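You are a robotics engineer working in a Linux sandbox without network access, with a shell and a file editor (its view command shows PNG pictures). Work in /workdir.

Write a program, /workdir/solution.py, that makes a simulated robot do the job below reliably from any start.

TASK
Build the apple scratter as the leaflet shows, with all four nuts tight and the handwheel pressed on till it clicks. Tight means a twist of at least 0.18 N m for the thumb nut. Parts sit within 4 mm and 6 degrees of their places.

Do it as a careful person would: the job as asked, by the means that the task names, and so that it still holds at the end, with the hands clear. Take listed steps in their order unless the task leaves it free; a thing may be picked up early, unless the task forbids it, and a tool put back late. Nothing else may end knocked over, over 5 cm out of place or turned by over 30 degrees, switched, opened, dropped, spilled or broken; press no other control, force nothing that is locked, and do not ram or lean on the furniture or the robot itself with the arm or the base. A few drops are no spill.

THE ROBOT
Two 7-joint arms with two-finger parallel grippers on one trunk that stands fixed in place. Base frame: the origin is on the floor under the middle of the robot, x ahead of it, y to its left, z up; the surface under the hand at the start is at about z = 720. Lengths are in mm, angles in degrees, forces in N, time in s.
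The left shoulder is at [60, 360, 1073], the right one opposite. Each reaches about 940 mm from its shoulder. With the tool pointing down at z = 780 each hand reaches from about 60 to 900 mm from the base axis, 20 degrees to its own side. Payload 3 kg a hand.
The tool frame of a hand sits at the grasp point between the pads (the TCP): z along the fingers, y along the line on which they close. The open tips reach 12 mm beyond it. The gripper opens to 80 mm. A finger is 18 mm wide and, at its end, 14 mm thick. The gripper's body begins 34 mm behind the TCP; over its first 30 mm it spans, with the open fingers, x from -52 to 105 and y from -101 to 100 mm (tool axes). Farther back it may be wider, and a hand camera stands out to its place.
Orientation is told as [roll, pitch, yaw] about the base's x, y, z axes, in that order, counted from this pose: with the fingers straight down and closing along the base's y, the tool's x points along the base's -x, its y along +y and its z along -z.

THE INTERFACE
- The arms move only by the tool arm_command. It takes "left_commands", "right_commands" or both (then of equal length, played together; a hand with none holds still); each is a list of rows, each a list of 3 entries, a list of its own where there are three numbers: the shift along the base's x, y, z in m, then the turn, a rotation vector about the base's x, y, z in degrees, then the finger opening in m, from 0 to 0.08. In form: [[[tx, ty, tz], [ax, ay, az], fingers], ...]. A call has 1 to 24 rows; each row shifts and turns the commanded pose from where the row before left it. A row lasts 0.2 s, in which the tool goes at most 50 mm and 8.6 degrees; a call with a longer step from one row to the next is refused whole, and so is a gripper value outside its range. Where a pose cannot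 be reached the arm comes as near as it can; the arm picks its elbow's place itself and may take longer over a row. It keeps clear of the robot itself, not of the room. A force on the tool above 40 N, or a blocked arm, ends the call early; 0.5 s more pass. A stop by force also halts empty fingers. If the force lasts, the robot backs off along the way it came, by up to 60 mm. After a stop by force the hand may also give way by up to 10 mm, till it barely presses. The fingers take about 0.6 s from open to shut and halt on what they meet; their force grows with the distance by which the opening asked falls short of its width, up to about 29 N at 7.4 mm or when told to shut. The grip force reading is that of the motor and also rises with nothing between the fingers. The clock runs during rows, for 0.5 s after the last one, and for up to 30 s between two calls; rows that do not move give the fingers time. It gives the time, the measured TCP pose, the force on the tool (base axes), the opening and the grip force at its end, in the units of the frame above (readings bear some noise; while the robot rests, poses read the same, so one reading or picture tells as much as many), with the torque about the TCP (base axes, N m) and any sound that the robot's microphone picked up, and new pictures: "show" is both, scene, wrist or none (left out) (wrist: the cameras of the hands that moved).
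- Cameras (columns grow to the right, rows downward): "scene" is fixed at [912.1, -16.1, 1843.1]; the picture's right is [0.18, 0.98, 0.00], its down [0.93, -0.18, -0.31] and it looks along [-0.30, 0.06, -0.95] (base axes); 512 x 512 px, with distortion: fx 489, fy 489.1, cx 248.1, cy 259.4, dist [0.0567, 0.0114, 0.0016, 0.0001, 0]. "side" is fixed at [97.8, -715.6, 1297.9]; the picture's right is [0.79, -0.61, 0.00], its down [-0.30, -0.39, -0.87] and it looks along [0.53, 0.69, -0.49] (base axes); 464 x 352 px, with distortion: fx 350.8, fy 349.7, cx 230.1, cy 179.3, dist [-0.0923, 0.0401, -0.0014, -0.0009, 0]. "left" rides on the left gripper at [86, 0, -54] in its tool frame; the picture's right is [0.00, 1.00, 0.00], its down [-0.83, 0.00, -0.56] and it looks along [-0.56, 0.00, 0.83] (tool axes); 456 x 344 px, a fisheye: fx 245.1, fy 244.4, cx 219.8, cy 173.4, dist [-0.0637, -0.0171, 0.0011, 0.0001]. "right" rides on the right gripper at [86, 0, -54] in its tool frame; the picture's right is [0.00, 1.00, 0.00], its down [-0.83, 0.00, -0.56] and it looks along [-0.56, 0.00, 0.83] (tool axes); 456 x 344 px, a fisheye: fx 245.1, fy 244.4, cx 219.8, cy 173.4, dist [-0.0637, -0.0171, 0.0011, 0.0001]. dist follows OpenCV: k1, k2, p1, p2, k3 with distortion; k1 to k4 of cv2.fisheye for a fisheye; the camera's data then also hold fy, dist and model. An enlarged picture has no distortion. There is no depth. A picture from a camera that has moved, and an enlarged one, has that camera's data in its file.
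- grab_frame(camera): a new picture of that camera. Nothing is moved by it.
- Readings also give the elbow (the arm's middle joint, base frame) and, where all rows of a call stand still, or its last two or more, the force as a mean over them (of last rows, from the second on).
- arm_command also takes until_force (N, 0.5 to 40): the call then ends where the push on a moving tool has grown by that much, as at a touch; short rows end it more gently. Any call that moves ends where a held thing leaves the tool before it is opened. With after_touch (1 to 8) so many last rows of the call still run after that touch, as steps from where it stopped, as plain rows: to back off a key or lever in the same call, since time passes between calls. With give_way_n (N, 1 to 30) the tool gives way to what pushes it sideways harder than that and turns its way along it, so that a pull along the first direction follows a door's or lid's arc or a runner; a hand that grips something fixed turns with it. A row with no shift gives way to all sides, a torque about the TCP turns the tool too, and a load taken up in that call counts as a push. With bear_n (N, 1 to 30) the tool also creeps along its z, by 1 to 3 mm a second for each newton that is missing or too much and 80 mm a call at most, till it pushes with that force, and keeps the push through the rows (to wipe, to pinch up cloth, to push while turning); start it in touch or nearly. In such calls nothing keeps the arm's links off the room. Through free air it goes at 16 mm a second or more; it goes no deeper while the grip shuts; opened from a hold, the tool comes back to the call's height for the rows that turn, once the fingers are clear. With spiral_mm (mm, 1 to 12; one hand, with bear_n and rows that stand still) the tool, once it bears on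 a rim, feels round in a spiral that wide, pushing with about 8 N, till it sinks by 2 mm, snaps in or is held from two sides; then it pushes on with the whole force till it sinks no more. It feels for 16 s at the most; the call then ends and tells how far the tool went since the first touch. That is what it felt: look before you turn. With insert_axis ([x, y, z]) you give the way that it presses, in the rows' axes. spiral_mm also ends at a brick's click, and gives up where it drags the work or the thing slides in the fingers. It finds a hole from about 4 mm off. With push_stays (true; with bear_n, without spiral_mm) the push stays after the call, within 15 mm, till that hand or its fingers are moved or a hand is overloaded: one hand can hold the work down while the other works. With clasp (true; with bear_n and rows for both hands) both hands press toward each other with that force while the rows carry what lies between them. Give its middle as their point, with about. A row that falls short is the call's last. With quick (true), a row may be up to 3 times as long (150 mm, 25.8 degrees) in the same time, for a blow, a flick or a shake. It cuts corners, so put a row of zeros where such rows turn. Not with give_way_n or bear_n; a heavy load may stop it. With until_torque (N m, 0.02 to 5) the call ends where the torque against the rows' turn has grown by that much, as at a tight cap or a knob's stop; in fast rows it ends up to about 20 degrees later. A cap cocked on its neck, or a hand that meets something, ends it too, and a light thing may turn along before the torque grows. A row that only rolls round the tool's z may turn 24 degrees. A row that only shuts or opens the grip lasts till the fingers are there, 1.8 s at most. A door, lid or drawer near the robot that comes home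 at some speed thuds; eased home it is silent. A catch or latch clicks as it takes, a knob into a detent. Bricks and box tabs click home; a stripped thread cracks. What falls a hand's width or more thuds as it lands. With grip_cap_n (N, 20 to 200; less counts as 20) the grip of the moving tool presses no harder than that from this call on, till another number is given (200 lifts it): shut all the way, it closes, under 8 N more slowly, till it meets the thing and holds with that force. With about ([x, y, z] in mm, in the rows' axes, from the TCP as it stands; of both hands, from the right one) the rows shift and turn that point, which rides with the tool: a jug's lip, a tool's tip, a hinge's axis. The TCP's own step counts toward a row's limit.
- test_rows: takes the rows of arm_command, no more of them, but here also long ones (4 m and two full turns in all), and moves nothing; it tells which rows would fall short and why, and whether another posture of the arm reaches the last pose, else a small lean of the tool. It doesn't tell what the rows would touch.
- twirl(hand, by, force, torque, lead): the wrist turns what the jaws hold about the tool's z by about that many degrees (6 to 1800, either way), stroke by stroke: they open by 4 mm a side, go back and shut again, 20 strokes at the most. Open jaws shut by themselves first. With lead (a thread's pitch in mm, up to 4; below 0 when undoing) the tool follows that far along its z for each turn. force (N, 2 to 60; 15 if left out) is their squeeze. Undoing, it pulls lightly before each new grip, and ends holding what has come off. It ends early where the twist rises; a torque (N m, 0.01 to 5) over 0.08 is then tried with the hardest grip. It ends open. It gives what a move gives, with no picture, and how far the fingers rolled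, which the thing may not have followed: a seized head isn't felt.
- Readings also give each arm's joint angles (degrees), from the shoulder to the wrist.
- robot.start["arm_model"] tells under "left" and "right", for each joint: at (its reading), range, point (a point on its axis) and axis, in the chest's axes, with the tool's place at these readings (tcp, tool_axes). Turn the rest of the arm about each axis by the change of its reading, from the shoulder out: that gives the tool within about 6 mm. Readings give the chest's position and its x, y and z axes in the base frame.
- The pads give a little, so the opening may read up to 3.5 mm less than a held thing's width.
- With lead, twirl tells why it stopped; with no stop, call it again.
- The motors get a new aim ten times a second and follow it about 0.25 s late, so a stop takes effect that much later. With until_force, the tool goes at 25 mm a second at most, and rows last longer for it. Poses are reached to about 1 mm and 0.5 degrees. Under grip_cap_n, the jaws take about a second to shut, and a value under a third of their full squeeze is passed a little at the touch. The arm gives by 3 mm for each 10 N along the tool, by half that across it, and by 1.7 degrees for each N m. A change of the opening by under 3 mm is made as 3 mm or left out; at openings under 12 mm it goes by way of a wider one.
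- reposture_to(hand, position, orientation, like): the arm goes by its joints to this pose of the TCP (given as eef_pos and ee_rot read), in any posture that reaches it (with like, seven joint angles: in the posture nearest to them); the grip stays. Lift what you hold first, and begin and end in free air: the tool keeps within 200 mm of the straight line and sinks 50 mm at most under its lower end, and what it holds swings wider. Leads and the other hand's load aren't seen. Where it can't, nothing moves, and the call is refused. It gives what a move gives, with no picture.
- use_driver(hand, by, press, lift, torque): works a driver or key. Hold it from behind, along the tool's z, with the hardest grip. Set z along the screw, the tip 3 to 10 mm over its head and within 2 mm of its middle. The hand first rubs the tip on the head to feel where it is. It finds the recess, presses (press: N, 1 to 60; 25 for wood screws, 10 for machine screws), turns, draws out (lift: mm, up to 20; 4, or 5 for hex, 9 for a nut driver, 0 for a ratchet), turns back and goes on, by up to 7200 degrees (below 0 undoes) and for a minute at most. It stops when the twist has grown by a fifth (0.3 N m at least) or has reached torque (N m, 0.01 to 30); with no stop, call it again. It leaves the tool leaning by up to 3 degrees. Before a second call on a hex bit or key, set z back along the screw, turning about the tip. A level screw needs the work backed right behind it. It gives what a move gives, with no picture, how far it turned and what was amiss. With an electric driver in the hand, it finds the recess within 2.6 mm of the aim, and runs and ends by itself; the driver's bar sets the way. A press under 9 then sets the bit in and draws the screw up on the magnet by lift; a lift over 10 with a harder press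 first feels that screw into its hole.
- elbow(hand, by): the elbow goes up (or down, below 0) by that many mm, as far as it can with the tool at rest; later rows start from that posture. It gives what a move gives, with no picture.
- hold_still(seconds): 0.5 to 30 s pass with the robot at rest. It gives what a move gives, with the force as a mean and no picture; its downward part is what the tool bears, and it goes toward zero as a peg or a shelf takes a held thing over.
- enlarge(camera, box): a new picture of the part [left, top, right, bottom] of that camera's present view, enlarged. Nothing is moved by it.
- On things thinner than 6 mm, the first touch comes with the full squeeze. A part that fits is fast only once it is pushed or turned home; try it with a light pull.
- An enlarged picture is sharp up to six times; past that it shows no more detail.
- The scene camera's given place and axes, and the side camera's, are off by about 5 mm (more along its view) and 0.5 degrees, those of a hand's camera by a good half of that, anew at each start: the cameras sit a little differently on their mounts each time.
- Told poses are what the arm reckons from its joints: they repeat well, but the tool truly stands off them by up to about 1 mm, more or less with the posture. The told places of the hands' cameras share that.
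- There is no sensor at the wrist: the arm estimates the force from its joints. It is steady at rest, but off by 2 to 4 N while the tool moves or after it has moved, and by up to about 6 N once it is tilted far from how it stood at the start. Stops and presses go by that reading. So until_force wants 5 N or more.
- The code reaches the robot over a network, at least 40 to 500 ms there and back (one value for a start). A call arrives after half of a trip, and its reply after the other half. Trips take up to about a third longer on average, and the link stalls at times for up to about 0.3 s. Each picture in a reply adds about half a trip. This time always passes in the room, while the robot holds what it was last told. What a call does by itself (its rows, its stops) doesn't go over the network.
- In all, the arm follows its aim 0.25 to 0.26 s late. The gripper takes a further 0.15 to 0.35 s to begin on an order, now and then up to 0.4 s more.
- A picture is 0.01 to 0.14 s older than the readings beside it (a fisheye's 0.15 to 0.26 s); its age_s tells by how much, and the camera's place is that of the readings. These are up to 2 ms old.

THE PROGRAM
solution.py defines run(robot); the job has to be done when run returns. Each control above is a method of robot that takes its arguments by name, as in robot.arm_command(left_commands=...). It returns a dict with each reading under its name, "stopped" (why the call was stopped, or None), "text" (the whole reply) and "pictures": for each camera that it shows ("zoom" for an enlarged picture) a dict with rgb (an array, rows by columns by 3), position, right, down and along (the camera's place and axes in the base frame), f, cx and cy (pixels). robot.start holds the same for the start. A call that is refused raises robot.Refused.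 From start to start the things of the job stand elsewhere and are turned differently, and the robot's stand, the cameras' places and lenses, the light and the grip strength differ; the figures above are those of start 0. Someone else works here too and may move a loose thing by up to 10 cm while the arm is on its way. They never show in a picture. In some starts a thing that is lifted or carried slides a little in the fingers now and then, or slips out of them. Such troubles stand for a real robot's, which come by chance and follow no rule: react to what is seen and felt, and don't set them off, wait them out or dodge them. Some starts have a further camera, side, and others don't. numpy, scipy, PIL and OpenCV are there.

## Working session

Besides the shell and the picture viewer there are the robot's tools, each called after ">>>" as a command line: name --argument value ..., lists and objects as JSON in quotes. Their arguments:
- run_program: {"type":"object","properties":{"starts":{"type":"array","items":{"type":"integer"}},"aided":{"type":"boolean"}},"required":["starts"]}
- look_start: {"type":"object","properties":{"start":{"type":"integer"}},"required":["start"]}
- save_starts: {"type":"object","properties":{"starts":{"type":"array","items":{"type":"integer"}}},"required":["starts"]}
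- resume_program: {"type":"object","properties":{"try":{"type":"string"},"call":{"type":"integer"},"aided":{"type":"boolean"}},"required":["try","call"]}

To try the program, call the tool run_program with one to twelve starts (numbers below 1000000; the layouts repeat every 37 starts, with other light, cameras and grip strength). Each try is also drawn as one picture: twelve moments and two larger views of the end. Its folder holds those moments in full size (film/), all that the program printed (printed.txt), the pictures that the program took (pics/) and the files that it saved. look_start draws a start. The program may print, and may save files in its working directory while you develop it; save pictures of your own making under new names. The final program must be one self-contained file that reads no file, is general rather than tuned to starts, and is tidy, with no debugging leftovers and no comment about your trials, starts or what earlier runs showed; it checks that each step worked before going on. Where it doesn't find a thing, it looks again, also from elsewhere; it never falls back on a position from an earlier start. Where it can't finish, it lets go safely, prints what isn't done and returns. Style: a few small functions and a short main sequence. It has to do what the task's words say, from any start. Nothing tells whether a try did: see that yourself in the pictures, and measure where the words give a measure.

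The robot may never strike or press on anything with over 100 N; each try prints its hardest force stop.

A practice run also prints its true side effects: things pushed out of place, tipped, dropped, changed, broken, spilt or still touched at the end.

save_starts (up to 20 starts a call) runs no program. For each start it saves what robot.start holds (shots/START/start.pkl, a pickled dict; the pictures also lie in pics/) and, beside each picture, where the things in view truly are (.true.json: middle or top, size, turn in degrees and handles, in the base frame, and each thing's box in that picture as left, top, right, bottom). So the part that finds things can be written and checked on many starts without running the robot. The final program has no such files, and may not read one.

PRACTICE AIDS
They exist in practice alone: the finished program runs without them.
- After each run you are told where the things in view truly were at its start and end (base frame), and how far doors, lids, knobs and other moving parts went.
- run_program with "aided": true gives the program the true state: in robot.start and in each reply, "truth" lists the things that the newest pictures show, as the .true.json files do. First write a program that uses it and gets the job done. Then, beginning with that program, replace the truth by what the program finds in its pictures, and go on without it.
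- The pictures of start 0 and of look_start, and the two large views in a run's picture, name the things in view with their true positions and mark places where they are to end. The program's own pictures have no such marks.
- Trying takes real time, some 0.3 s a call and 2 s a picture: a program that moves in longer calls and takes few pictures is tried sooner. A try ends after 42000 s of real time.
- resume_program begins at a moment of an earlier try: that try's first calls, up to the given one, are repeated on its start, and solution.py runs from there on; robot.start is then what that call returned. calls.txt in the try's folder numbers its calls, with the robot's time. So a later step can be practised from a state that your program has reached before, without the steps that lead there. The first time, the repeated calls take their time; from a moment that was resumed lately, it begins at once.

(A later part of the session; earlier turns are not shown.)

```bash
cd /workdir; cat dev/g_plan.py
```

```text
# ---------------------------------------------------------------- planning

# The leaflet's steps, and the parts' places on the base, whose name plate is at -y.
STEPS = ('dish', 'cheek', 'cheek', 'bush', 'bush', 'board', 'board', 'drum', 'rail', 'rail', 'hopper',
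         'nut', 'nut', 'nut', 'nut', 'wheel')
SEATS = dict(dish=[pose(z=15)], cheek=[pose(60, 0, 20), pose(-60, 0, 20, yaw=180)],
             bush=[pose(x, 0, 94) for x in (60, -60)], board=[pose(0, y, 60) for y in (38, -38)], drum=[pose(z=113)],
             rail=[pose(x, 0, 120) for x in (60, -60)], hopper=[pose(z=142)],
             nut=[pose(x, y, 150, yaw=-90 * np.sign(y)) for x, y in RODS], wheel=[pose(89.5, 0, 113, pitch=90)])
SYMMETRIES = dict(dish=HALF_TURNS, cheek=[pose()], bush=HALF_TURNS, board=HALF_TURNS, rail=HALF_TURNS, nut=ALL_ROUND,
                  drum=[pose(roll=roll) for roll in (0, 10, -10, 20, -20)], hopper=HALF_TURNS, wheel=[pose()])
SEAT_TURNS = {**SYMMETRIES, 'nut': [pose(yaw=yaw) for yaw in range(-30, 31, 15)], 'wheel': ALL_ROUND}

Move = collections.namedtuple('Move', 'score arm part hold tool goal seat', defaults=[None] * 4)


class Hold(collections.namedtuple('Hold', 'place yaw narrow width lean aside cant extra creep rest turn worth',
                                  defaults=(0, 0, 0, 0, 0, np.eye(4), 0, 1))):
    """A way to hold a part that lies in the pose rest.

    A lean turns the tool about the fingers' line; above zero it raises the camera. The hand may be aside and canted
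    when it shuts, since the fingers then draw the part to their middle. It creeps along its x before it shuts, and
    turns the part about the fingers' line before it lays it down. Extra and worth make a hold a later choice.
    """

    def pose(self):
        lean, (x, y, z) = np.radians(self.lean), self.place
        if self.cant:
            z = max(z, 13.5 + (self.opening / 2 + 14) * np.radians(abs(self.cant)))
        over = pose(x, y, z + 12 * np.cos(lean) + 9 * abs(np.sin(lean)) - 12, yaw=self.yaw)
        return inv(self.rest) @ over @ pose(np.clip(0.3 * self.lean, -6, 6), pitch=self.lean) @ DOWN

    def grasp(self):
        return self.pose @ pose(y=self.aside, roll=self.cant)

    @property
    def opening(self):
        return min(80, self.narrow + 2 * abs(self.aside))

    @property
    def cost(self):
        return self.extra + abs(self.lean) / 40 + abs(self.aside) / 48 + abs(self.cant) / 16

    def varied(self, yaw, lean, aside, cant):
        most = 4.5 if self.aside else 9
        return self._replace(yaw=self.yaw + yaw, lean=np.clip(self.lean + lean, -28, 48),
                             aside=np.clip(self.aside + aside, -24, 24) * bool(self.aside),
                             cant=np.clip(self.cant + cant, -most, most))


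def holds(places, yaws, opening, width, leans=(0,), slacks=((0, 0),), **more):
    return [Hold(place, yaw, opening, width, lean, *slack, **more)
            for place, yaw, lean, slack in itertools.product(places, yaws, leans, slacks)]


def righting(kind, angles, place, width, length):
    """Holds that tip a small lying part most of the way over, and holds that only move it to where that can be done."""
    rest, leans = lying(kind, *angles), (0, 20, -20, 35)
    turn, ends = min(75, tilt(rest) - 15), [(0, y, place[2]) for y in (0, 6, -6)]
    return ([Hold(place, yaw, width + 12, width, lean, extra=-3, rest=rest, turn=turn) for yaw, lean in ((0, -27), (180, 48))]
            + holds([place], [0, 180], width + 12, width, leans, CANTS, worth=1 / 5, rest=rest)
            + holds(ends, [90, -90], length + 12, length, leans, worth=1 / 6, rest=rest))


def upending(kind, angles, place, opening, width, leans=(0,), creep=0):
    """Holds that stand a long lying part on either of its ends; the place is told in the part's own axes."""
    rests = [pose(yaw=yaw) @ lying(kind, *angles) for yaw in (0, 180)]
    return [Hold((-place[0], carry(rest, (0, 0, place[1]))[1], place[2]), 0, opening, width, lean, creep=creep, rest=rest,
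                 turn=90) for rest in rests for lean in leans]


def on_end(kind, angles, height, yaw, width):
    """Holds from above on a long part that stands on either of its ends."""
    return [hold for sign in (1, -1) for hold in holds([(0, 0, height)], [yaw, yaw + 180], width + 14, width,
                                                       rest=lying(kind, *np.multiply(sign, angles)))]


# Holds by which a part can go into the scratter, and further ones by which it can be moved on the table.
FITTING = dict(dish=holds([(-41.2, -22, 25)], [90], 24, 3) + holds([(-41.2, 22, 25)], [-90], 24, 3)
               + holds([(0, -61.2, 25)], [0, 180], 24, 3, extra=0.5),
               cheek=holds([(0, -23, 88)], [90], 30, 20) + holds([(0, 23, 88)], [-90], 30, 20),
               bush=holds([(0, 0, 23)], [90], 38, 26),
               board=holds([(0, 0, 70)], [0], 22, 8) + holds([(25, 0, 70)], [180], 22, 8, extra=5)
               + holds([(0, 0, 75)], [0], 13, 8, extra=5),
               drum=holds([(103, 0, 0)], [0], 30, 9.8, creep=5.3),
               rail=holds([(0, -56, 15)], [90], 32, 20) + holds([(0, -56, 15)], [-90], 32, 20, extra=1),
               hopper=holds([(0, 0, 50)], [0], 80, 77.5), nut=holds([(0, 0, 22)], [0], 38, 26.4),
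               wheel=holds([(0, 0, 25)], [0, 20, -20, 40, -40], 40, 26))
LEANS = (0, 10, -10, 20, -20, 30, 40)
CANTS, ASIDES = [(0, 0), (0, 8), (0, -8)], list(itertools.product((24, -24), (0, 4, -4)))
ON_CRANK = lying('wheel', 180, -21.5, 180)
FETCHING = dict(dish=holds([(-41.2, y, 25) for y in (-22, 0, 22)], [90, -90], 24, 3, LEANS[:5])
                + holds([(0, -61.2, 25)], [0, 180], 24, 3, LEANS[:5]),
                cheek=holds([(0, -23, 88), (0, 23, 88)], [90, -90], 30, 20, LEANS[:5])
                + holds([(0, -60, 88), (0, 60, 88)], [90, -90], 30, 20, LEANS[:5], worth=1 / 3)
                + on_end('cheek', (90, 0), 178, 90, 20)
                + upending('cheek', (-90, -90), (0, 39.25, 19), 80, 78.5)
                + upending('cheek', (-90, 90), (0, 39.25, 19), 80, 78.5),
                bush=holds([(0, 0, 23)], [90], 38, 26, LEANS, CANTS) + holds([(0, 0, 19)], [90], 38, 26, LEANS, ASIDES, extra=1)
                + holds([(0, 0, 23)], [0], 44, 32, LEANS, CANTS, extra=1)
                + righting('bush', (0, -90), (-1, 0, 19), 32, 26) + righting('bush', (90, 0, -90), (-1, 0, 22), 26, 26)
                + righting('bush', (180, 0, -90), (0, 0, 17), 26, 32),
                board=upending('board', (90, 0), (60.5, 29.5, 14), 72, 59, creep=-4)
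                + holds([(x, 0, 77) for x in (0, 35, -35)], [0], 26, 8, LEANS, CANTS + [(0, 16), (0, -16)], worth=1 / 3)
                + on_end('board', (0, 90), 95, 0, 8),
                drum=holds([(x, 0, 5) for x in (0, 25, -25)], [0, 180], 72, 56, LEANS, extra=2),
                rail=[hold for y, extra in ((0, 0), (-45, 0.5), (-64, 1.5))
                      for hold in holds([(0, y, 15)], [90, -90], 32, 20, LEANS, CANTS + ASIDES, extra=extra)]
                + [hold for y in (50, 30, 72) for hold in upending('rail', (-90, -90), (y, 11, 15), 34, 22, (0, -20))]
                + on_end('rail', (90, 0), 178, 90, 20),
                hopper=FITTING['hopper'] + holds([(0, -35, 50)], [0, 180], 24, 5.2, LEANS[:5], extra=2),
                nut=holds([(0, 0, 21)], [0], 38, 26.4, LEANS, CANTS) + holds([(0, 0, 25)], [0], 38, 26.4, LEANS, CANTS, extra=1)
                + holds([(0, 0, 18)], [0], 38, 26.4, LEANS, ASIDES, extra=1)
                + righting('nut', (0, -90), (-4, 0, 15.5), 26.4, 22) + righting('nut', (0, -67), (-4, 0, 16.5), 26.4, 24)
                + righting('nut', (0, 180), (0, 0, 15.5), 26.4, 26.4),
                wheel=holds([(0, 0, 25)], range(0, 360, 20), 40, 26, LEANS)
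                + holds([carry(ON_CRANK, (26, 0, 2))], [0, 180], 16, 7.4, rest=ON_CRANK))
ENOUGH, AMPLE = 2.0, 12.0
SPOTS = np.array(list(itertools.product(range(340, 740, 20), range(-520, 521, 20))), float)


def from_line(points, a, b):
    share = np.clip((points - a) @ (b - a) / ((b - a) @ (b - a) + 1e-9), 0, 1)
    return np.linalg.norm(points - a - share[:, None] * (b - a), axis=1)


def approach(tool):
    """The direction from which the hand comes to a part: from above, but a level hand from behind."""
    return EZ if tool[2, 2] < -0.5 else unit(-tool[:3, 2] * [1, 1, 0])


def freedom(arm, tool, posture=None):
    """How far the arm is from the ends of its reach and its joints, the other arm and the walls, scaled as a clearance."""
    wrist, _, _, (*_, swivel, bend, twist) = posture or arm.posture(tool)
    way = approach(tool)
    behind, level = wrist + 75 * way, 1 - way[2]
    spans = [np.linalg.norm(point - arm.shoulder) for point in (wrist, behind)]
    apart = np.linalg.norm(behind[:2] - arm.shoulder[:2] * (1, -1))
    return min((719 - max(spans)) / (2 + 4 * level), (min(spans) - 222) / (3 + 4 * level), (135 - abs(swivel)) / 3,
               (2 * abs(bend) + 45 - abs(swivel)) / 3, 3.5 + abs(bend) / 8, (119 - twist) / 2, (twist + 209) / 2,
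               (arm.side * tool[1, 3] + 260) / 6, (apart - 290) / 3, (SIDEWAYS + 60 - abs(behind[1])) / 3, AMPLE)


def limbs(tool, posture):
    """The ends and the radius of the flange, the wrist and the forearm."""
    knuckle = posture.wrist + 80 * posture.inward
    return (*carry(tool, [(0, 0, -150), (0, 0, -245)]), 48), (posture.wrist, knuckle, 60), (knuckle, posture.elbow, 50)


def room(arm, tool, opening, points, wanted=-np.inf):
    """The least clearance of hand and wrist from the points and the table, at the tool's pose and on the way there."""
    posture, way = arm.posture(tool), approach(tool)
    *tips, body = (carry(tool @ at, shape.corners)[:, 2].min() - TABLE for shape, at in gripper(opening))
    least = min(freedom(arm, tool, posture), body - 4, AMPLE * min(tips))
    if least < max(wanted, 0):
        return least if least >= 0 else least - AMPLE
    for (a, b, radius), back in itertools.product(limbs(tool, posture), (0,) if way[2] else (0, 75)):
        low = min(a[2], b[2])
        gaps = from_line(points[points[:, 2] > low - radius - AMPLE] - back * way, a, b)
        least = min(least, gaps.min(initial=low - TABLE) - radius)
    points = points[np.abs(points - tool[:3, 3]).max(1) < 240]
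    for back in (0, 20, 45, 80) if least >= wanted else ():
        local = carry(inv(tool), points - back * way)
        local = local[((local > [-70, -115, -150]) & (local < [125, 115, 25])).all(1)]
        for shape, at in gripper(opening) if len(local) else ():
            clearance = shape.distance(carry(inv(at), local)).min()
            least = min(least, clearance if clearance > 0 else clearance - AMPLE / 2)
    return least


def roomiest(arm, grasp, opening, where, turns, points, wanted=-np.inf):
    """The score and the pose of the turn that leaves most room; of equals, the one with the easiest posture."""
    best = -np.inf, where
    for turn in turns:
        tool = where @ turn @ grasp
        near = np.linalg.norm(tool[:3, 3] - 207 * tool[:3, 2] - arm.shoulder) < 812 and tool[2, 2] < 0.3
        if near or best[0] == wanted == -np.inf:
            way = approach(tool)
            strain = abs(arm.posture(tool).joints[6] + 20) / 600 + tilt(turn) / 10 + (1 - way[2]) * (1 - tool[2, 0]) * 3
            strain += 4 * sum(np.abs(as_step(inv(tool) @ failed)).max() < 8 for failed in arm.failed)
            score = room(arm, tool, opening, points, max(wanted, best[0]) + strain) - strain
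            best = max(best, (score, where @ turn), key=lambda option: option[0])
    return best


class Bench:
    """What stands where: the base, the (kind, pose on the base) built onto it, the loose parts and the fixtures."""

    def __init__(self, base, built=(), loose=(), fixed=()):
        self.base, self.built, self.loose, self.fixed = base, list(built), list(loose), list(fixed)
        self.thread = None  # how far the last nut has yet to go, till it is tight
        self.mishap, self.in_vain = base[:2, 3], []

    def doubt(self, place):
        """A lost part is less likely far from the last mishap, and where it was looked for in vain."""
        misses = sum(np.linalg.norm(place - other) < 25 for other in self.in_vain)
        return min(0.25, np.linalg.norm(place - self.mishap) / 1200) + 0.2 * misses

    def copy(self):
        return Bench(self.base, self.built, self.loose, self.fixed)

    def things(self, but=None):
        built = [Part(kind, self.base @ at) for kind, at in [('base', np.eye(4))] + self.built]
        return built + self.fixed + [part for part in self.loose if part is not but]

    def bodies(self, but=None):
        return [part.body for part in self.things(but)]

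    def around(self):
        """The bodies that may hide the scratter."""
        return [part.body for part in self.fixed + self.loose]

    def scratter(self, spread=(2, 2, 0.7, 0.05, 0.05, 1)):
        return Item([(SHAPES[kind], at) for kind, at in [('base', np.eye(4))] + self.built], self.base, spread)

    def stand(self, where):
        self.base = pose(*where[:2, 3], np.clip(where[2, 3], TABLE - 1.5, TABLE + 1.5), yaw=heading(where))

    def free_seats(self, kind):
        taken = [at[:3, 3] for other, at in self.built if other == kind]
        return [seat for seat in SEATS[kind] if not any(np.linalg.norm(seat[:3, 3] - t) < 20 for t in taken)]

    def missing(self):
        """The kinds of the parts that are still to be fitted and whose place is not known."""
        wanted = collections.Counter(STEPS[len(self.built):])
        return list((wanted - collections.Counter(part.kind for part in self.loose)).elements())

    def way(self, kind):
        """The direction from which such a part goes into its seat."""
        return self.base[:3, 0] if kind == 'wheel' else EZ


def by_score(move):
    return move.score


def take(arm, part, hold, points, wanted=-np.inf, turns=None):
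    """The best way to take the part up by this hold, as a move without a goal."""
    turns = turns or SYMMETRIES[part.kind]
    score, turned = roomiest(arm, hold.grasp, hold.opening, part.pose, turns, points, wanted + hold.cost)
    if score - hold.cost > wanted:
        own = carry(inv(hold.grasp), part.shape.skin)
        between = hold.aside and (np.abs(carry(inv(turned @ hold.grasp), points)) < (14, 40, 14)).all(1).any()
        if between or min(shape.distance(carry(inv(at), own)).min() for shape, at in gripper(hold.opening)) < -1.5:
            score = -np.inf
    score -= hold.cost
    return Move(min(score, score * hold.worth), arm, part, hold, turned @ hold.grasp)


def put(move, where, turns, points):
    """The score and the pose of the best way to leave the part of the move there."""
    return roomiest(move.arm, move.hold.pose, min(80, move.hold.width + 12), where, turns, points)


def best_fitting(arms, bench, parts):
    """The move with most room that takes one of the parts to a free seat; of equals, the shortest."""
    best, rank = None, -np.inf
    for part in parts:
        points = cloud(bench.things(but=part))
        moves = [take(arm, part, hold, points) for arm in arms for hold in FITTING[part.kind]]
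        for move, seat in itertools.product(sorted(moves, key=by_score, reverse=True), bench.free_seats(part.kind)):
            if best is None or move.score + 0.1 * (move.score + AMPLE) > rank:
                score, goal = put(move, bench.base @ seat, SEAT_TURNS[part.kind], points)
                worth = min(score, move.score) + 0.1 * (score + move.score) - np.linalg.norm((goal - part.pose)[:2, 3]) / 200
                if best is None or worth > rank:
                    best, rank = move._replace(score=min(score, move.score), goal=goal, seat=inv(bench.base) @ goal), worth
    return best


def eased(move, points):
    """The move with its hold varied at random, as far as that gains room."""
    turn = inv(move.part.pose) @ move.tool @ inv(move.hold.grasp)
    sizes = np.array([10 * (move.part.kind == 'nut' and abs(move.part.pose[2, 2]) > 0.9), 6, 8, 3])
    for step in np.random.default_rng(0).normal(size=(200, 4)) * np.geomspace(sizes + 1e-6, sizes / 10 + 1e-6, 200):
        move = max(move, take(move.arm, move.part, move.hold.varied(*step), points, move.score, [turn]), key=by_score)
    return move


def best_fetching(arms, bench, part):
    """The way with most room to take the part up by any hold."""
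    points, best = cloud(bench.things(but=part)), {}
    level = max(hold.rest[2, :3] @ part.pose[2, :3] for hold in FETCHING[part.kind])
    for hold, arm in itertools.product(sorted(FETCHING[part.kind], key=lambda hold: hold.cost), arms):
        top = max([move.score for move in best.values()], default=-np.inf)
        if top < AMPLE - 2 - hold.cost and hold.rest[2, :3] @ part.pose[2, :3] > max(0.4, level - 0.05):
            family = arm, bool(hold.aside), hold.lean < 0, hold.turn
            known = best.get(family, Move(-2 * AMPLE, None, part))
            best[family] = max(known, take(arm, part, hold, points, top if top > ENOUGH else known.score), key=by_score)
    moves = sorted(best.values(), key=by_score, reverse=True) + [Move(-np.inf, None, part)]
    if moves[0].score < ENOUGH and part.kind in ('nut', 'bush', 'rail'):
        moves += [eased(move, points) for move in [move for move in moves if move.arm and not move.hold.turn][:4]]
    return max(moves, key=by_score)


def free_spots(bench, part, lay):
    """Poses on the table for the part, laid like that; those well clear of everything and near the scratter first."""
    tree, low = cKDTree(cloud(bench.things(but=part))[:, :2]), carry(lay, part.shape.skin)[:, :2]
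    footprint = low[np.unique((low / 20).round(), axis=0, return_index=True)[1]]
    yaws = np.arange(0, 360, 45)
    prints = np.array([SPOTS[:, None] + footprint @ pose(yaw=-yaw)[:2, :2] for yaw in yaws])
    gaps = tree.query(prints)[0].min(2)
    worth = np.minimum(gaps, 100) - 0.1 * np.linalg.norm(SPOTS - bench.base[:2, 3], axis=1)
    worth[(gaps < 25) | (prints[..., 0].min(2) < 315) | (np.abs(prints[..., 1]).max(2) > 560)] = -np.inf
    while worth.max() > -np.inf:
        turn, spot = np.unravel_index(worth.argmax(), worth.shape)
        yield pose(*SPOTS[spot], TABLE, yaw=yaws[turn]) @ lay
        worth[turn, np.linalg.norm(SPOTS - SPOTS[spot], axis=1) < 70] = -np.inf


def prospect(arms, bench, part):
    """How much room there is for what has to be done next with the part."""
    score = best_fitting(arms, bench, [part]).score + 3
    return score if score > 0 or tilt(part.pose) < 45 else best_fetching(arms, bench, part).score - ENOUGH


def laid_out(arms, bench, move, later):
    """How well the part can be laid down where it is easy to go on with, and the move with that goal."""
    part, hold, then = move.part, move.hold, later.copy()
    then.loose.remove(part)
    points, best = cloud(bench.things(but=part)), (-np.inf, move)
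    for spot in itertools.islice(free_spots(bench, part, lowered(part.shape, pose(pitch=hold.turn) @ hold.rest)), 240):
        score, goal = put(move, spot, [np.eye(4)], points)
        if score > max(best[0] + 0.3, 0):
            score = min(score, prospect(arms, then, Part(part.kind, settled(part.shape, goal))))
            best = max(best, (score, move._replace(goal=goal)), key=lambda option: option[0])
        if best[0] > AMPLE / 2:
            break
    return best


def touches(part):
    """Low places on the part's top on which the shut fingertips can press."""
    corners = carry(part.pose, part.shape.corners)
    lines = [np.arange(low, high, 3) for low, high in zip(corners.min(0), corners.max(0))]
    grid = np.stack(np.meshgrid(*lines, indexing='ij'), -1)
    inside = np.array([part.shape.distance(carry(inv(part.pose), plane.reshape(-1, 3))) < 0 for plane in grid])
    tops = np.float32((inside.reshape(grid.shape[:3]) * lines[2]).max(2)) + 1.5
    firm = (tops > TABLE) & (tops < lines[2][0] + 35) & (cv2.dilate(tops, np.ones((9, 9))) < tops + 10)
    depth = cv2.distanceTransform(np.pad(np.uint8(firm), 1), cv2.DIST_L2, 3)[1:-1, 1:-1]
    points = np.dstack([grid[:, :, 0, :2], tops])[firm][np.argsort(-depth[firm])]
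    return thinned(points, np.clip(0.35 * part.shape.size, 8, 40))


def clear_shifts(arms, bench, part):
    """Shifts that take the part clear of its neighbours and of the table's edge, and within easy reach; best first."""
    points, footprint = cloud(bench.things(but=part)), thinned(cloud([part]), 6)[:, :2]
    tree, tall = cKDTree(points[:, :2]), cKDTree(points[points[:, 2] > TABLE + 45, :2])

    def plight(shift):
        x, y = footprint.mean(0) + shift[:2]
        reach = min(np.linalg.norm((x, y) - arm.shoulder[:2]) for arm in arms)
        gap = tree.query(footprint + shift[:2])[0].min()
        crowding = 45 - gap, 20 * (gap < 4), (130 - tall.query((x, y))[0]) / 2
        return np.clip([*crowding, reach - 770, 390 - x, abs(y) - 500], 0, None).sum()

    def scraping(shift):
        return sum((8 - tree.query(footprint + share * shift[:2])[0]).clip(0).mean() for share in np.linspace(0, 1, 9))

    shifts = [length * turn[:3, 0] for length in (45, 75, 110, 155, 200) for turn in ALL_ROUND]
    shifts = [shift for shift in shifts if plight(shift) < plight(0 * EZ) - 10 and scraping(shift) <= 0.7 * scraping(0 * EZ)]
    return sorted(shifts, key=lambda shift: plight(shift) + 5 * scraping(shift) + np.linalg.norm(shift) / 8)


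def best_drag(arms, bench, part):
    """A move without a hold: the fingertips press on the part and draw it over the table."""
    shifts = clear_shifts(arms, bench, part)[:10]
    points, own, moves = cloud(bench.things(but=part)), cloud([part]), []
    for place, lean, arm in itertools.product(touches(part) if shifts else (), (0, 15, 30, 42), arms):
        tips = pose(pitch=lean) @ DOWN @ pose(9 * bool(lean), 0, -12)
        score, at = roomiest(arm, tips, 0, pose(*place), ALL_ROUND, np.vstack([points, own[own[:, 2] > place[2] + 14]]), 0)
        moves.append(Move(score, arm, part, None, at @ tips))
    best = Move(-np.inf, None, part)
    for rank, shift in enumerate(shifts):
        for move in sorted(moves, key=by_score, reverse=True)[:40]:
            ahead, aside = carry(pose(yaw=-angle(EX, shift, EZ)), move.tool[:3, 3] - own.mean(0))[:2]
            score = min(move.score, 6, *(room(move.arm, pose(*k * shift) @ move.tool, 0, points) for k in (0.35, 0.7, 1)))
            score -= (abs(aside) + max(0, -ahead)) / 25 + rank / 4 + (1 + move.tool[2, 2]) * 4
            best = max(best, move._replace(score=score, goal=pose(*shift) @ part.pose), key=by_score)
    return best


def awkward(arms, bench):
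    """The moves that will lack room in their turn or whose part lies on another, each with the bench of that time."""
    bench, first = bench.copy(), STEPS[len(bench.built)]
    for kind in STEPS[len(bench.built):]:
        move = best_fitting(arms, bench, [part for part in bench.loose if part.kind == kind])
        if move:
            if move.score < ENOUGH:
                yield move, bench.copy()
            elif kind != first and kind not in STANDS and cloud([move.part])[:, 2].min() > TABLE + 2.5:
                yield move._replace(score=0), bench.copy()
            bench.loose.remove(move.part)
            bench.built.append((kind, move.seat))


def way_out(arms, bench, kind):
    """Frees a part that no hold gets at: lays a neighbour aside, or drags the part itself; else it is sought afresh."""
    parts = [part for part in bench.loose if part.kind == kind]
    for part, other in itertools.product(parts, bench.loose):
        if other is not part and np.linalg.norm((other.pose - part.pose)[:2, 3]) < 120 + part.shape.size + other.shape.size:
            cleared = Bench(bench.base, bench.built, [loose for loose in bench.loose if loose is not other], bench.fixed)
            move = best_fetching(arms, bench, other)
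            if move.score > 0 and any(best(arms, cleared, part).score > 0 for best in (best_fetching, best_drag)):
                barred = Bench(bench.base, bench.built, bench.loose, bench.fixed + [Part(other.kind, other.pose)])
                score, move = laid_out(arms, barred, move, bench)
                if score > 0:
                    return move
    for part in parts:
        move = best_drag(arms, bench, part)
        if move.score > -AMPLE / 2:
            return move
    for arm in arms:
        arm.failed.clear()
    bench.loose = [part for part in bench.loose if part not in parts]
    raise Trouble(f'no way to take a {kind} to its place')


def next_move(arms, bench):
    """Lays out or draws in a part that lies awkwardly, if this is a good time for it; else fits the leaflet's next part."""
    fetches = [(best_fetching(arms, bench, direct.part), direct, later) for direct, later in awkward(arms, bench)]
    for move, direct, later in sorted(fetches, key=lambda entry: -entry[0].score):
        if move.score < ENOUGH and move.score < best_fetching(arms, later, move.part).score - 0.5 > -AMPLE / 2:
            continue
        if move.score < 0.5 and move.part.shape.size > 30:
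            drag = best_drag(arms, bench, move.part)
            if max(move.score, drag.score, 0) < min(ENOUGH, best_drag(arms, later, move.part).score - 0.5):
                continue
            if drag.score > max(move.score, direct.score, 0):
                return drag
        if move.score > max(direct.score, -AMPLE / 2):
            score, move = laid_out(arms, bench, move, later)
            if score > max(direct.score + 3, 0):
                return move
    kind = STEPS[len(bench.built)]
    move = best_fitting(arms, bench, [part for part in bench.loose if part.kind == kind])
    return move if move and move.score > -AMPLE / 2 else way_out(arms, bench, kind)
```

```bash
cd /workdir; cat dev/h_route.py dev/i_act.py
```

```text
# ---------------------------------------------------------------- ways across the bench

def cells(points):
    return tuple(((points[:, :2] - BENCH[0, 0]) / CELL).round().astype(int).clip(0, np.array(BENCH.shape[:2]) - 1).T)


def relief(points, reach, floor):
    """For each place of the bench, the height of the highest point within reach of it."""
    heights = np.full(BENCH.shape[:2], floor, np.float32)
    np.maximum.at(heights, cells(points), points[:, 2])
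    return cv2.dilate(heights, cv2.getStructuringElement(cv2.MORPH_ELLIPSE, (2 * round(reach / CELL) + 1,) * 2))


class Router:
    """Finds ways on which a load stays low, and over bare table where it can, so that a slip does little harm."""

    def __init__(self, arm, bench):
        points, load = cloud(bench.things()), arm.load
        self.arm, self.pace = arm, 20 if load else 40
        self.near, self.far = (relief(points, reach, TABLE + (0 if load else 100)) for reach in (24, 80))
        self.load = thinned(carry(load.grip, load.shape.skin)) if load else np.zeros((1, 3))
        self.bulk = np.vstack([self.load] + [thinned(carry(at, shape.skin)) for shape, at in gripper(80)])

    def least_height(self, tool):
        """The height of the tool at which the load, the hand and the arm pass over everything."""
        bulk = carry(tool, self.bulk)
        axes = np.vstack([np.linspace(a, b, 4) for a, b, _ in limbs(tool, self.arm.posture(tool))])
        return tool[2, 3] + max((self.near[cells(bulk)] + 24 - bulk[:, 2]).max(), (self.far[cells(axes)] + 75 - axes[:, 2]).max())

    def route(self, start, goal, via=None, upright=False):
        """The risk of the way by that place, and its poses. Joints that would have to race count as a risk too."""
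        line = self.arm.path(start, goal, self.pace, via, upright)
        poses = [start] + [self.arm.over(tool, 0) for tool in line[:-1]] + [goal]
        heights = maximum_filter1d([self.least_height(tool) for tool in poses], 3, mode='nearest')
        if not self.arm.load:
            heights = np.maximum(heights, np.linspace(start[2, 3], goal[2, 3], len(poses)))
        heights = grey_closing(np.r_[start[2, 3], heights, goal[2, 3]], 7, mode='nearest')
        heights[1], heights[-2] = heights[:2].max(), heights[-2:].max()
        poses = [raised(tool, height - tool[2, 3]) for tool, height in zip(poses, heights[1:])]
        loads = [carry(tool, self.load) for tool in poses]
        risks = [40 + load[:, 2].min() - TABLE + 4 * min(120, self.near[cells(load)].max() - TABLE) for load in loads]
        risks = np.add(risks, [2 * tilt(tool @ self.arm.load.grip) if self.arm.load else 0 for tool in poses])
        steps = np.abs(np.diff(heights)) / self.pace
        joints = np.array([self.arm.posture(tool).joints for tool in poses])
        racing = (np.abs(np.diff(joints, axis=0)).max(1) - 15).clip(0).sum()
        return risks @ (1 + (steps[:-1] + steps[1:]) / 2) + 200 * racing, poses

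    def best(self, start, goal):
        a, b = start[:2, 3], goal[:2, 3]
        leaning = max(start[2, 2], goal[2, 2]) > -0.9
        vias = [via for via in VIAS if (self.arm.load or leaning) and self.arm.side * via[1] > -200
                and np.linalg.norm(via - self.arm.shoulder[:2]) < 780
                and np.linalg.norm(via - a) + np.linalg.norm(via - b) < np.linalg.norm(a - b) + 260]
        routes = (self.route(start, goal, via, upright) for via in [None] + vias for upright in {False, leaning})
        return min(routes, key=lambda option: option[0])[1]


VIAS = np.array(list(itertools.product(range(330, 800, 65), range(-520, 521, 65))), float)


def travel(arm, bench, goal):
    """Takes the hand to the goal, which it comes down to from above."""
    router = Router(arm, bench)
    poses = router.best(arm.tool, goal)
    for first in range(0, len(poses), 12):
        arm.must_go(*poses[first:first + 12], within=60, pace=router.pace, rest=0)
        arm.straighten()
    arm.must_go(poses[-1], goal, pace=router.pace, rest=3)


# ---------------------------------------------------------------- taking and placing parts

# How far from its seat a part first meets the scratter.
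ENTRY = dict(dish=5, cheek=141, bush=26, board=60, drum=36, rail=41, hopper=19, nut=11, wheel=20.5)
THREAD_TOP, PITCH = 7.3, 1.25
# Where a load may have slid to along the pads, how far round there it is sought, and how much better it has to match.
SLIDES = [((0, 0), (0, 0), 0), ((0, 0), (7, 9), 0.02), ((0, 0), (14, 24), 0.08)]
SLIDES += [(place, (9, 9), 0.1) for place in ((0, 17), (-17, 0), (17, 0), (-15, 15), (15, 15))]
# How far aside and turned a part is offered at each attempt.
ATTEMPTS = ((0, 0, 0), (0, 0, 0), (0.7, 0, 0), (-0.7, 0, 0.35), (0, 0.7, 0), (0, -0.7, -0.35))


class Load:
    """A part in the fingers: its pose in the tool's frame, the gap that it leaves, and where it came from."""

    def __init__(self, kind, grip, gap, home):
        self.kind, self.shape, self.grip, self.gap, self.home = kind, SHAPES[kind], grip, gap, home


def sight(arm, part, others):
    """Measures from close by where the part lies. Small parts look much alike in all rests, so they must match well."""
    view, size = arm.look(carry(part.pose, part.shape.corners)), part.shape.size
    turns = part.kind != 'nut' or abs(part.pose[2, 2]) < 0.9
    item = single(part.kind, part.pose, (3, 3, 0.3, 0, 0, 3 * turns))
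    search([view], item, others, np.array([6, 6, 0, 0, 0, min(12, 300 / size) * turns]))
    item.guess = item.pose
    refine([view], [item], others)
    if item.match < (0.65 if size < 30 and tilt(part.pose) < 1 else SURE):
        raise Trouble(f'the {part.kind} is not where it was')
    part.pose = item.where


def check_grip(arm):
    if arm.opening or abs(arm.read('finger_gap') - arm.load.gap) > min(3.5, arm.load.gap / 2):
        kind, arm.load = arm.load.kind, None
        raise Trouble(f'the {kind} is not in the fingers')


def feel(arm, others):
    """Measures how the load lies in the fingers; tells by how much it has slid."""
    check_grip(arm)
    load, tool = arm.load, arm.tool
    view = arm.look(carry(tool @ load.grip, load.shape.corners))
    best = None
    for (x, z), (shift, turn), margin in SLIDES:
        item = Item([(load.shape, load.grip)], tool @ pose(x, 0, z), (2, 1, 2, 0.5, 3, 0.7))
        search([view], item, others, np.array([shift, 0, 0.8 * shift, 0, turn, 0]), max(1, shift / 7))
        item.guess = item.pose
        refine([view], [item], others, rounds=(2, 1, 0.5))
        if best is None or item.match > best.match + margin and item.seen > 0.4 * best.seen:
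            best = item
        if best.seen < 0.02:
            return 0
    if best.match < SURE:
        raise Trouble(f'the {load.kind} has turned in the fingers')
    load.grip = inv(tool) @ best.pose @ load.grip
    return np.abs(as_step(inv(tool) @ best.pose)).max()


def back_off(arm, distance, **options):
    arm.must_go(pose(*distance * arm.way) @ arm.tool, **options)


def descend(arm, tool):
    """Comes to the pose, feeling for anything in the way; tells whether it got there."""
    before = pose(*22 * arm.way) @ tool
    for _ in range(2):
        if not arm.go(before, until_force=8):
            arm.settle(before, 0.5)
            if not arm.go(tool, pace=4, rest=2, until_force=7) or arm.off(tool) < 2.5:
                return True
        back_off(arm, 8)
    return False


def reach_for(bench, move, opening):
    """Brings the hand before the part and looks at it; tells the tool's pose at the part as it lies now."""
    arm, part = move.arm, move.part
    grasp, arm.opening = inv(part.pose) @ move.tool, opening
    arm.failed.append(move.tool)
    travel(arm, bench, pose(*70 * approach(move.tool)) @ move.tool)
    arm.way = approach(move.tool)
    bench.loose.remove(part)
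    sight(arm, part, bench.bodies())
    return part.pose @ grasp


def step_back(arm, bench, kind, where):
    """Draws back from a part that was left there, and looks how it lies."""
    arm.way, part = approach(arm.tool), Part(kind, settled(SHAPES[kind], where))
    back_off(arm, 70, pace=20, rest=3)
    arm.way = EZ
    sight(arm, part, bench.bodies())
    bench.loose.append(part)


def drag(bench, move):
    arm, part = move.arm, move.part
    shift = move.goal @ inv(part.pose)
    tool = reach_for(bench, move, 0)
    arm.go(raised(tool, 14), until_force=8)
    if not arm.go(raised(tool, -7), pace=2, until_force=5) or arm.off(tool) > 8:
        raise Trouble(f'the fingertips do not get at the {part.kind}')
    arm.go(shift @ arm.tool, pace=6, bear_n=7)
    where = shift @ part.pose
    step_back(arm, bench, part.kind, raised(where, TABLE - carry(where, part.shape.corners)[:, 2].min()))
    arm.failed.pop()


def pick(bench, move, giver=None):
    """Takes the part up, or out of the giver's hand."""
    arm, part, hold = move.arm, move.part, move.hold
    tool = reach_for(bench, move, hold.opening)
    if not (arm.reaches(tool) and descend(arm, tool)):
        raise Trouble(f'the hand does not get at the {part.kind}')
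    if hold.creep:
        arm.fingers(hold.width + 4.2)
        arm.go(tool @ pose(x=hold.creep), pace=2, rest=2)
    gap = arm.fingers(0)
    if not hold.width - min(9, 0.7 * hold.width) < gap < hold.width + 3:
        arm.fingers(hold.opening)
        raise Trouble(f'the fingers missed the {part.kind}')
    arm.failed.pop()
    where, arm.way = tool @ inv(hold.pose), EZ
    arm.load = Load(part.kind, inv(arm.tool) @ where, gap, move.goal if giver else where)
    if giver:
        giver.way = -giver.tool[:3, 2]
        leave(giver)
        park(giver)
    back_off(arm, 25, pace=8, rest=3)
    feel(arm, bench.bodies())
    if np.linalg.norm((inv(arm.load.grip) - hold.pose)[:3, 3]) > 12:
        raise Trouble(f'the {part.kind} has slid too far in the fingers')


def release(arm):
    arm.fingers(min(80, arm.load.gap + 13))
    arm.load = None


def lay_down(arm, bench, where):
    """Puts the load on the table, or back into its stand."""
    load = arm.load
    travel(arm, bench, raised(where, 32) @ inv(load.grip))
    feel(arm, bench.bodies())
    arm.settle(raised(where, 22) @ inv(load.grip), 0.6)
    if not arm.go(raised(where, 4) @ inv(load.grip), pace=4, rest=0, until_force=6):
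        arm.go(raised(where, -2) @ inv(load.grip), pace=1, until_force=6)
    release(arm)
    step_back(arm, bench, load.kind, where)


def hand_over(arms, bench, giver):
    """Rights the handwheel: the hand that has it by a spoke shows its hub to the other, which lays it down."""
    shown = pose(410, 0, 1005, yaw=90 * giver.side) @ pose(pitch=68.5) @ ON_CRANK
    travel(giver, bench, shown @ inv(giver.load.grip))
    feel(giver, bench.bodies())
    points, wheel = cloud(bench.things()), Part('wheel', giver.tool @ giver.load.grip)
    bench.loose.append(wheel)
    move = take(arms[arms[0] is giver], wheel, Hold((0, 0, 25), 180, 40, 26), points)
    move = laid_out(arms, bench, move._replace(goal=giver.load.home), bench)[1]
    pick(bench, move, giver)
    lay_down(move.arm, bench, move.goal)


def over_seat(arm, bench, seat, height):
    """The tool's pose that holds the load so far out of its seat."""
    return pose(*height * bench.way(arm.load.kind)) @ bench.base @ seat @ inv(arm.load.grip)


def off_seat(arm, bench, seat):
    return (arm.tool @ arm.load.grip - bench.base @ seat)[:3, 3] @ bench.way(arm.load.kind)


def size_up(arm, bench, held=(), widely=True):
    """Measures where the scratter stands, in one picture with what the hand holds."""
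    view, scratter = arm.look(), bench.scratter()
    if widely:
        search([view], scratter, bench.around() + [item.bodies[0] for item in held], np.array([6, 6, 0, 0, 0, 2]), 1.0)
        scratter.guess = scratter.pose
    refine([view], [scratter, *held], bench.around(), rounds=(2, 1, 0.6))
    if scratter.match < SURE:
        raise Trouble('the scratter is not where it was')
    bench.stand(scratter.pose)


def aim(arm, bench, seat, height, widely=False):
    """Holds the load before its seat and measures both."""
    arm.settle(over_seat(arm, bench, seat, height))
    held = Item([(arm.load.shape, arm.load.grip)], arm.tool, (0.7, 0.3, 0.7, 0.1, 1, 0.3))
    size_up(arm, bench, [held], widely)
    arm.load.grip = inv(arm.tool) @ held.pose @ arm.load.grip


def feel_for_rod(arm, bench, seat):
    """Feels round for the rods; tells whether the load sank onto them. The scratter may be drawn along by that."""
    height = off_seat(arm, bench, seat)
    arm.send([arm.tool] * 4, bear_n=8, spiral_mm=3)
    drawn = (arm.tool @ arm.load.grip - bench.base @ seat)[:2, 3]
    sunk = off_seat(arm, bench, seat) < max(height - 3, THREAD_TOP + 2)
    if sunk and np.linalg.norm(drawn) > 1.5:
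        bench.stand(pose(*drawn) @ bench.base)
        size_up(arm, bench, [Item([(arm.load.shape, arm.load.grip)], arm.tool, np.zeros(6))], arm.load.kind != 'hopper')
    return sunk


def insert(arm, bench, seat):
    """Takes the load into its seat; where it lands on a rim, tries again a little aside or feels for the hole."""
    kind, others = arm.load.kind, bench.bodies()
    entry, end = ENTRY[kind], dict(nut=THREAD_TOP, wheel=4, drum=1.2).get(kind, 0)
    travel(arm, bench, over_seat(arm, bench, seat, entry + (55 if kind == 'wheel' else 20)))
    arm.way = bench.way(kind)
    feel(arm, others)
    aim(arm, bench, seat, entry + 15, kind != 'hopper')
    for attempt, (x, y, yaw) in enumerate(ATTEMPTS):
        aim(arm, bench, seat, entry + 5)
        aim(arm, bench, seat, entry + 5)
        target = seat @ pose(x, y, yaw=yaw)
        arm.settle(over_seat(arm, bench, target, entry + 3))
        stopped = arm.go(over_seat(arm, bench, target, entry - 4), pace=2, rest=2, until_force=6)
        on_rods = kind == 'nut' or stopped and attempt % 2 and kind in ('cheek', 'rail', 'hopper')
        if on_rods and off_seat(arm, bench, seat) > end + 2:
            stopped = not feel_for_rod(arm, bench, seat)
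        if not stopped and kind != 'nut' and feel(arm, others) < 2:
            arm.go(pose(*(end - 3 - off_seat(arm, bench, seat)) * arm.way) @ arm.tool, pace=5, until_force=8)
        feel(arm, others)
        if off_seat(arm, bench, seat) < end + 2:
            return
        back_off(arm, entry + 5 - off_seat(arm, bench, seat), until_force=15)
        feel(arm, others)
    raise Trouble(f'the {kind} does not go in')


def leave(arm):
    """Lets go of the fitted part and draws back."""
    release(arm)
    back_off(arm, 70, pace=15, rest=3)
    arm.way = EZ


def confirm(arm, bench, kind, seat):
    """Looks whether the part sits in its place."""
    scratter, item = bench.scratter(), single(kind, bench.base @ seat, (2, 2, 2, 1, 1, 1))
    refine([arm.look()], [scratter, item], bench.around(), rounds=(2, 1, 0.6))
    step = as_step(inv(scratter.pose @ seat) @ item.where)
    if item.match < 0.7 * SURE or np.linalg.norm(step[:3]) > 3.8 or np.linalg.norm(step[3:]) > 5:
        raise Trouble(f'the {kind} does not sit in its place')


# ---------------------------------------------------------------- nuts and handwheel

def on_nut(bench, seat, height, yaw):
    """The tool's pose on a nut that is so high above its seat; at yaw 0 the camera is on the outer side."""
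    return bench.base @ pose(*seat[:2, 3], seat[2, 3] + height + 23, yaw=yaw - 90 * np.sign(seat[1, 3])) @ DOWN


def window(arm, bench, seat):
    """The yaws from which and to which the hand can turn the nut, clear of the funnel."""
    yaws = [yaw for yaw in range(45, -46, -5) if freedom(arm, on_nut(bench, seat, 0, yaw)) > 1.5]
    return (yaws[0], yaws[-1]) if yaws else (0, 0)


def start_nut(arm, bench, seat):
    """Turns the held nut onto the first thread and lets go of it."""
    now = as_step(inv(on_nut(bench, seat, 0, 0)) @ arm.tool)[5]
    turn = max(0, -window(arm, bench, seat)[1] - now)
    arm.go(arm.tool @ pose(yaw=turn))
    release(arm)
    bench.thread = THREAD_TOP - PITCH * turn / 360


def nut_height(arm, bench, seat, expected):
    """Measures where the scratter stands, and how high the nut stands above its seat."""
    view = arm.look(carry(bench.base @ seat, list(itertools.product((-26, 26), (-26, 26), (-16, 32)))))
    rest = Bench(bench.base, bench.built[:-1]).scratter((1.5, 1.5, 0.5, 0.05, 0.05, 0.3))
    refine([view], [rest], [(SHAPES['nut'], bench.base @ raised(seat, expected))], rounds=(2, 1, 0.5))
    nut = single('nut', rest.pose @ raised(seat, expected), (0.4, 0.4, 2, 0, 0, 0))
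    search([view], nut, rest.bodies, np.array([0.5, 0.5, 4, 0, 0, 0]), 0.5)
    nut.guess = nut.pose
    refine([view], [nut], rest.bodies)
    if nut.match < SURE:
        raise Trouble('the nut is not on its rod')
    bench.stand(rest.pose)
    return (nut.where - rest.pose @ seat)[2, 3]


def strokes(sweep):
    """Rows that grip the nut, turn it, let go, turn back and follow it down."""
    zero, turns = [0, 0, 0], [[0, 0, sweep / 4]] * 4
    return ([[zero, zero, 0]] + [[zero, np.negative(turn).tolist(), 0] for turn in turns] + [[zero, zero, 0.034]]
            + [[zero, turn, 0.034] for turn in turns] + [[[0, 0, -PITCH * sweep / 360e3], zero, 0.034]])


def run_down(arm, bench, seat, first, last):
    """Turns the nut down by quick strokes till it is nearly home."""
    for turn in itertools.count():
        arm.settle(on_nut(bench, seat, bench.thread, first), 1.0)
        if turn % 4 == 0:
            nut_height(arm, bench, seat, bench.thread)
        count = min(2, int((bench.thread - 0.4) / (PITCH * (first - last) / 360)))
        if count < 1:
            return
        arm.link.call('arm_command', **{arm.name + '_commands': strokes(first - last) * count})
        bench.thread -= count * PITCH * (first - last) / 360


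def tighten(arms, bench):
    """Runs the last nut down, twists it tight and looks whether it is home."""
    seat = bench.built[-1][1]
    arm = alone(arms, max(arms, key=lambda arm: np.subtract(*window(arm, bench, seat)) + 35 * (arm.tool[2, 3] < 950)))
    first, last = window(arm, bench, seat)
    arm.opening = 34
    if np.linalg.norm((arm.tool - on_nut(bench, seat, bench.thread, 0))[:3, 3]) > 10:
        travel(arm, bench, on_nut(bench, seat, 40, first))
        arm.must_go(on_nut(bench, seat, bench.thread, first), until_force=8)
    run_down(arm, bench, seat, first, last)
    for _ in range(40):
        reply = arm.link.call('twirl', hand=arm.name, by=min(60, first - last), lead=PITCH, torque=0.3)
        arm.settle(on_nut(bench, seat, 0, first), 1.0)
        if 'torque asked for' in str(reply['stopped']) and nut_height(arm, bench, seat, 0) < 2:
            arm.must_go(raised(arm.tool, 40), pace=15)
            bench.thread = None
            return
    raise Trouble('the nut does not get tight')


def back_up(arm, bench):
    """Sets the open fingertips against the cheek opposite the handwheel."""
    points, way = cloud(bench.things()), -bench.base[:3, 0]
    tools = [bench.base @ pose(-70, 0, 110, pitch=-lean) @ pose(z=12, yaw=yaw) @ DOWN
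             for lean in (60, 50, 70, 40) for yaw in (0, 180)]
    tool = max(tools, key=lambda tool: room(arm, pose(*20 * way) @ tool, 40, points))
    arm.opening = 40
    travel(arm, bench, pose(*50 * way) @ tool)
    arm.way = way
    arm.must_go(pose(*16 * way) @ tool, pace=10, rest=2)
    arm.go(pose(*2 * way) @ tool, pace=2, until_force=5)


def close_in(arms, distance):
    """Moves both hands toward what lies between them; the one that only backs it goes less far."""
    rows = {arm.name + '_commands': arm.rows([pose(*-distance * (1 if arm.load else 0.65) * arm.way) @ arm.tool] * 4)
            for arm in arms}
    return arms[0].link.call('arm_command', **rows)['stopped']


def press_wheel(arms, arm, bench):
    """Presses the wheel on against the other hand, a little harder each time, till it clicks."""
    other, link, depth = arms[arms[0] is arm], arm.link, 0
    link.sounds = ''
    back_up(other, bench)
    while 'snap' not in link.sounds and depth < 40 and abs(np.dot(arm.read('force'), arm.way)) < 36:
        depth += 1.5
        if close_in(arms, 1.5):
            depth = 0
            break
    close_in(arms, -depth - 2)
    withdraw(other)
    if 'snap' not in link.sounds:
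        raise Trouble('the handwheel did not click')
```

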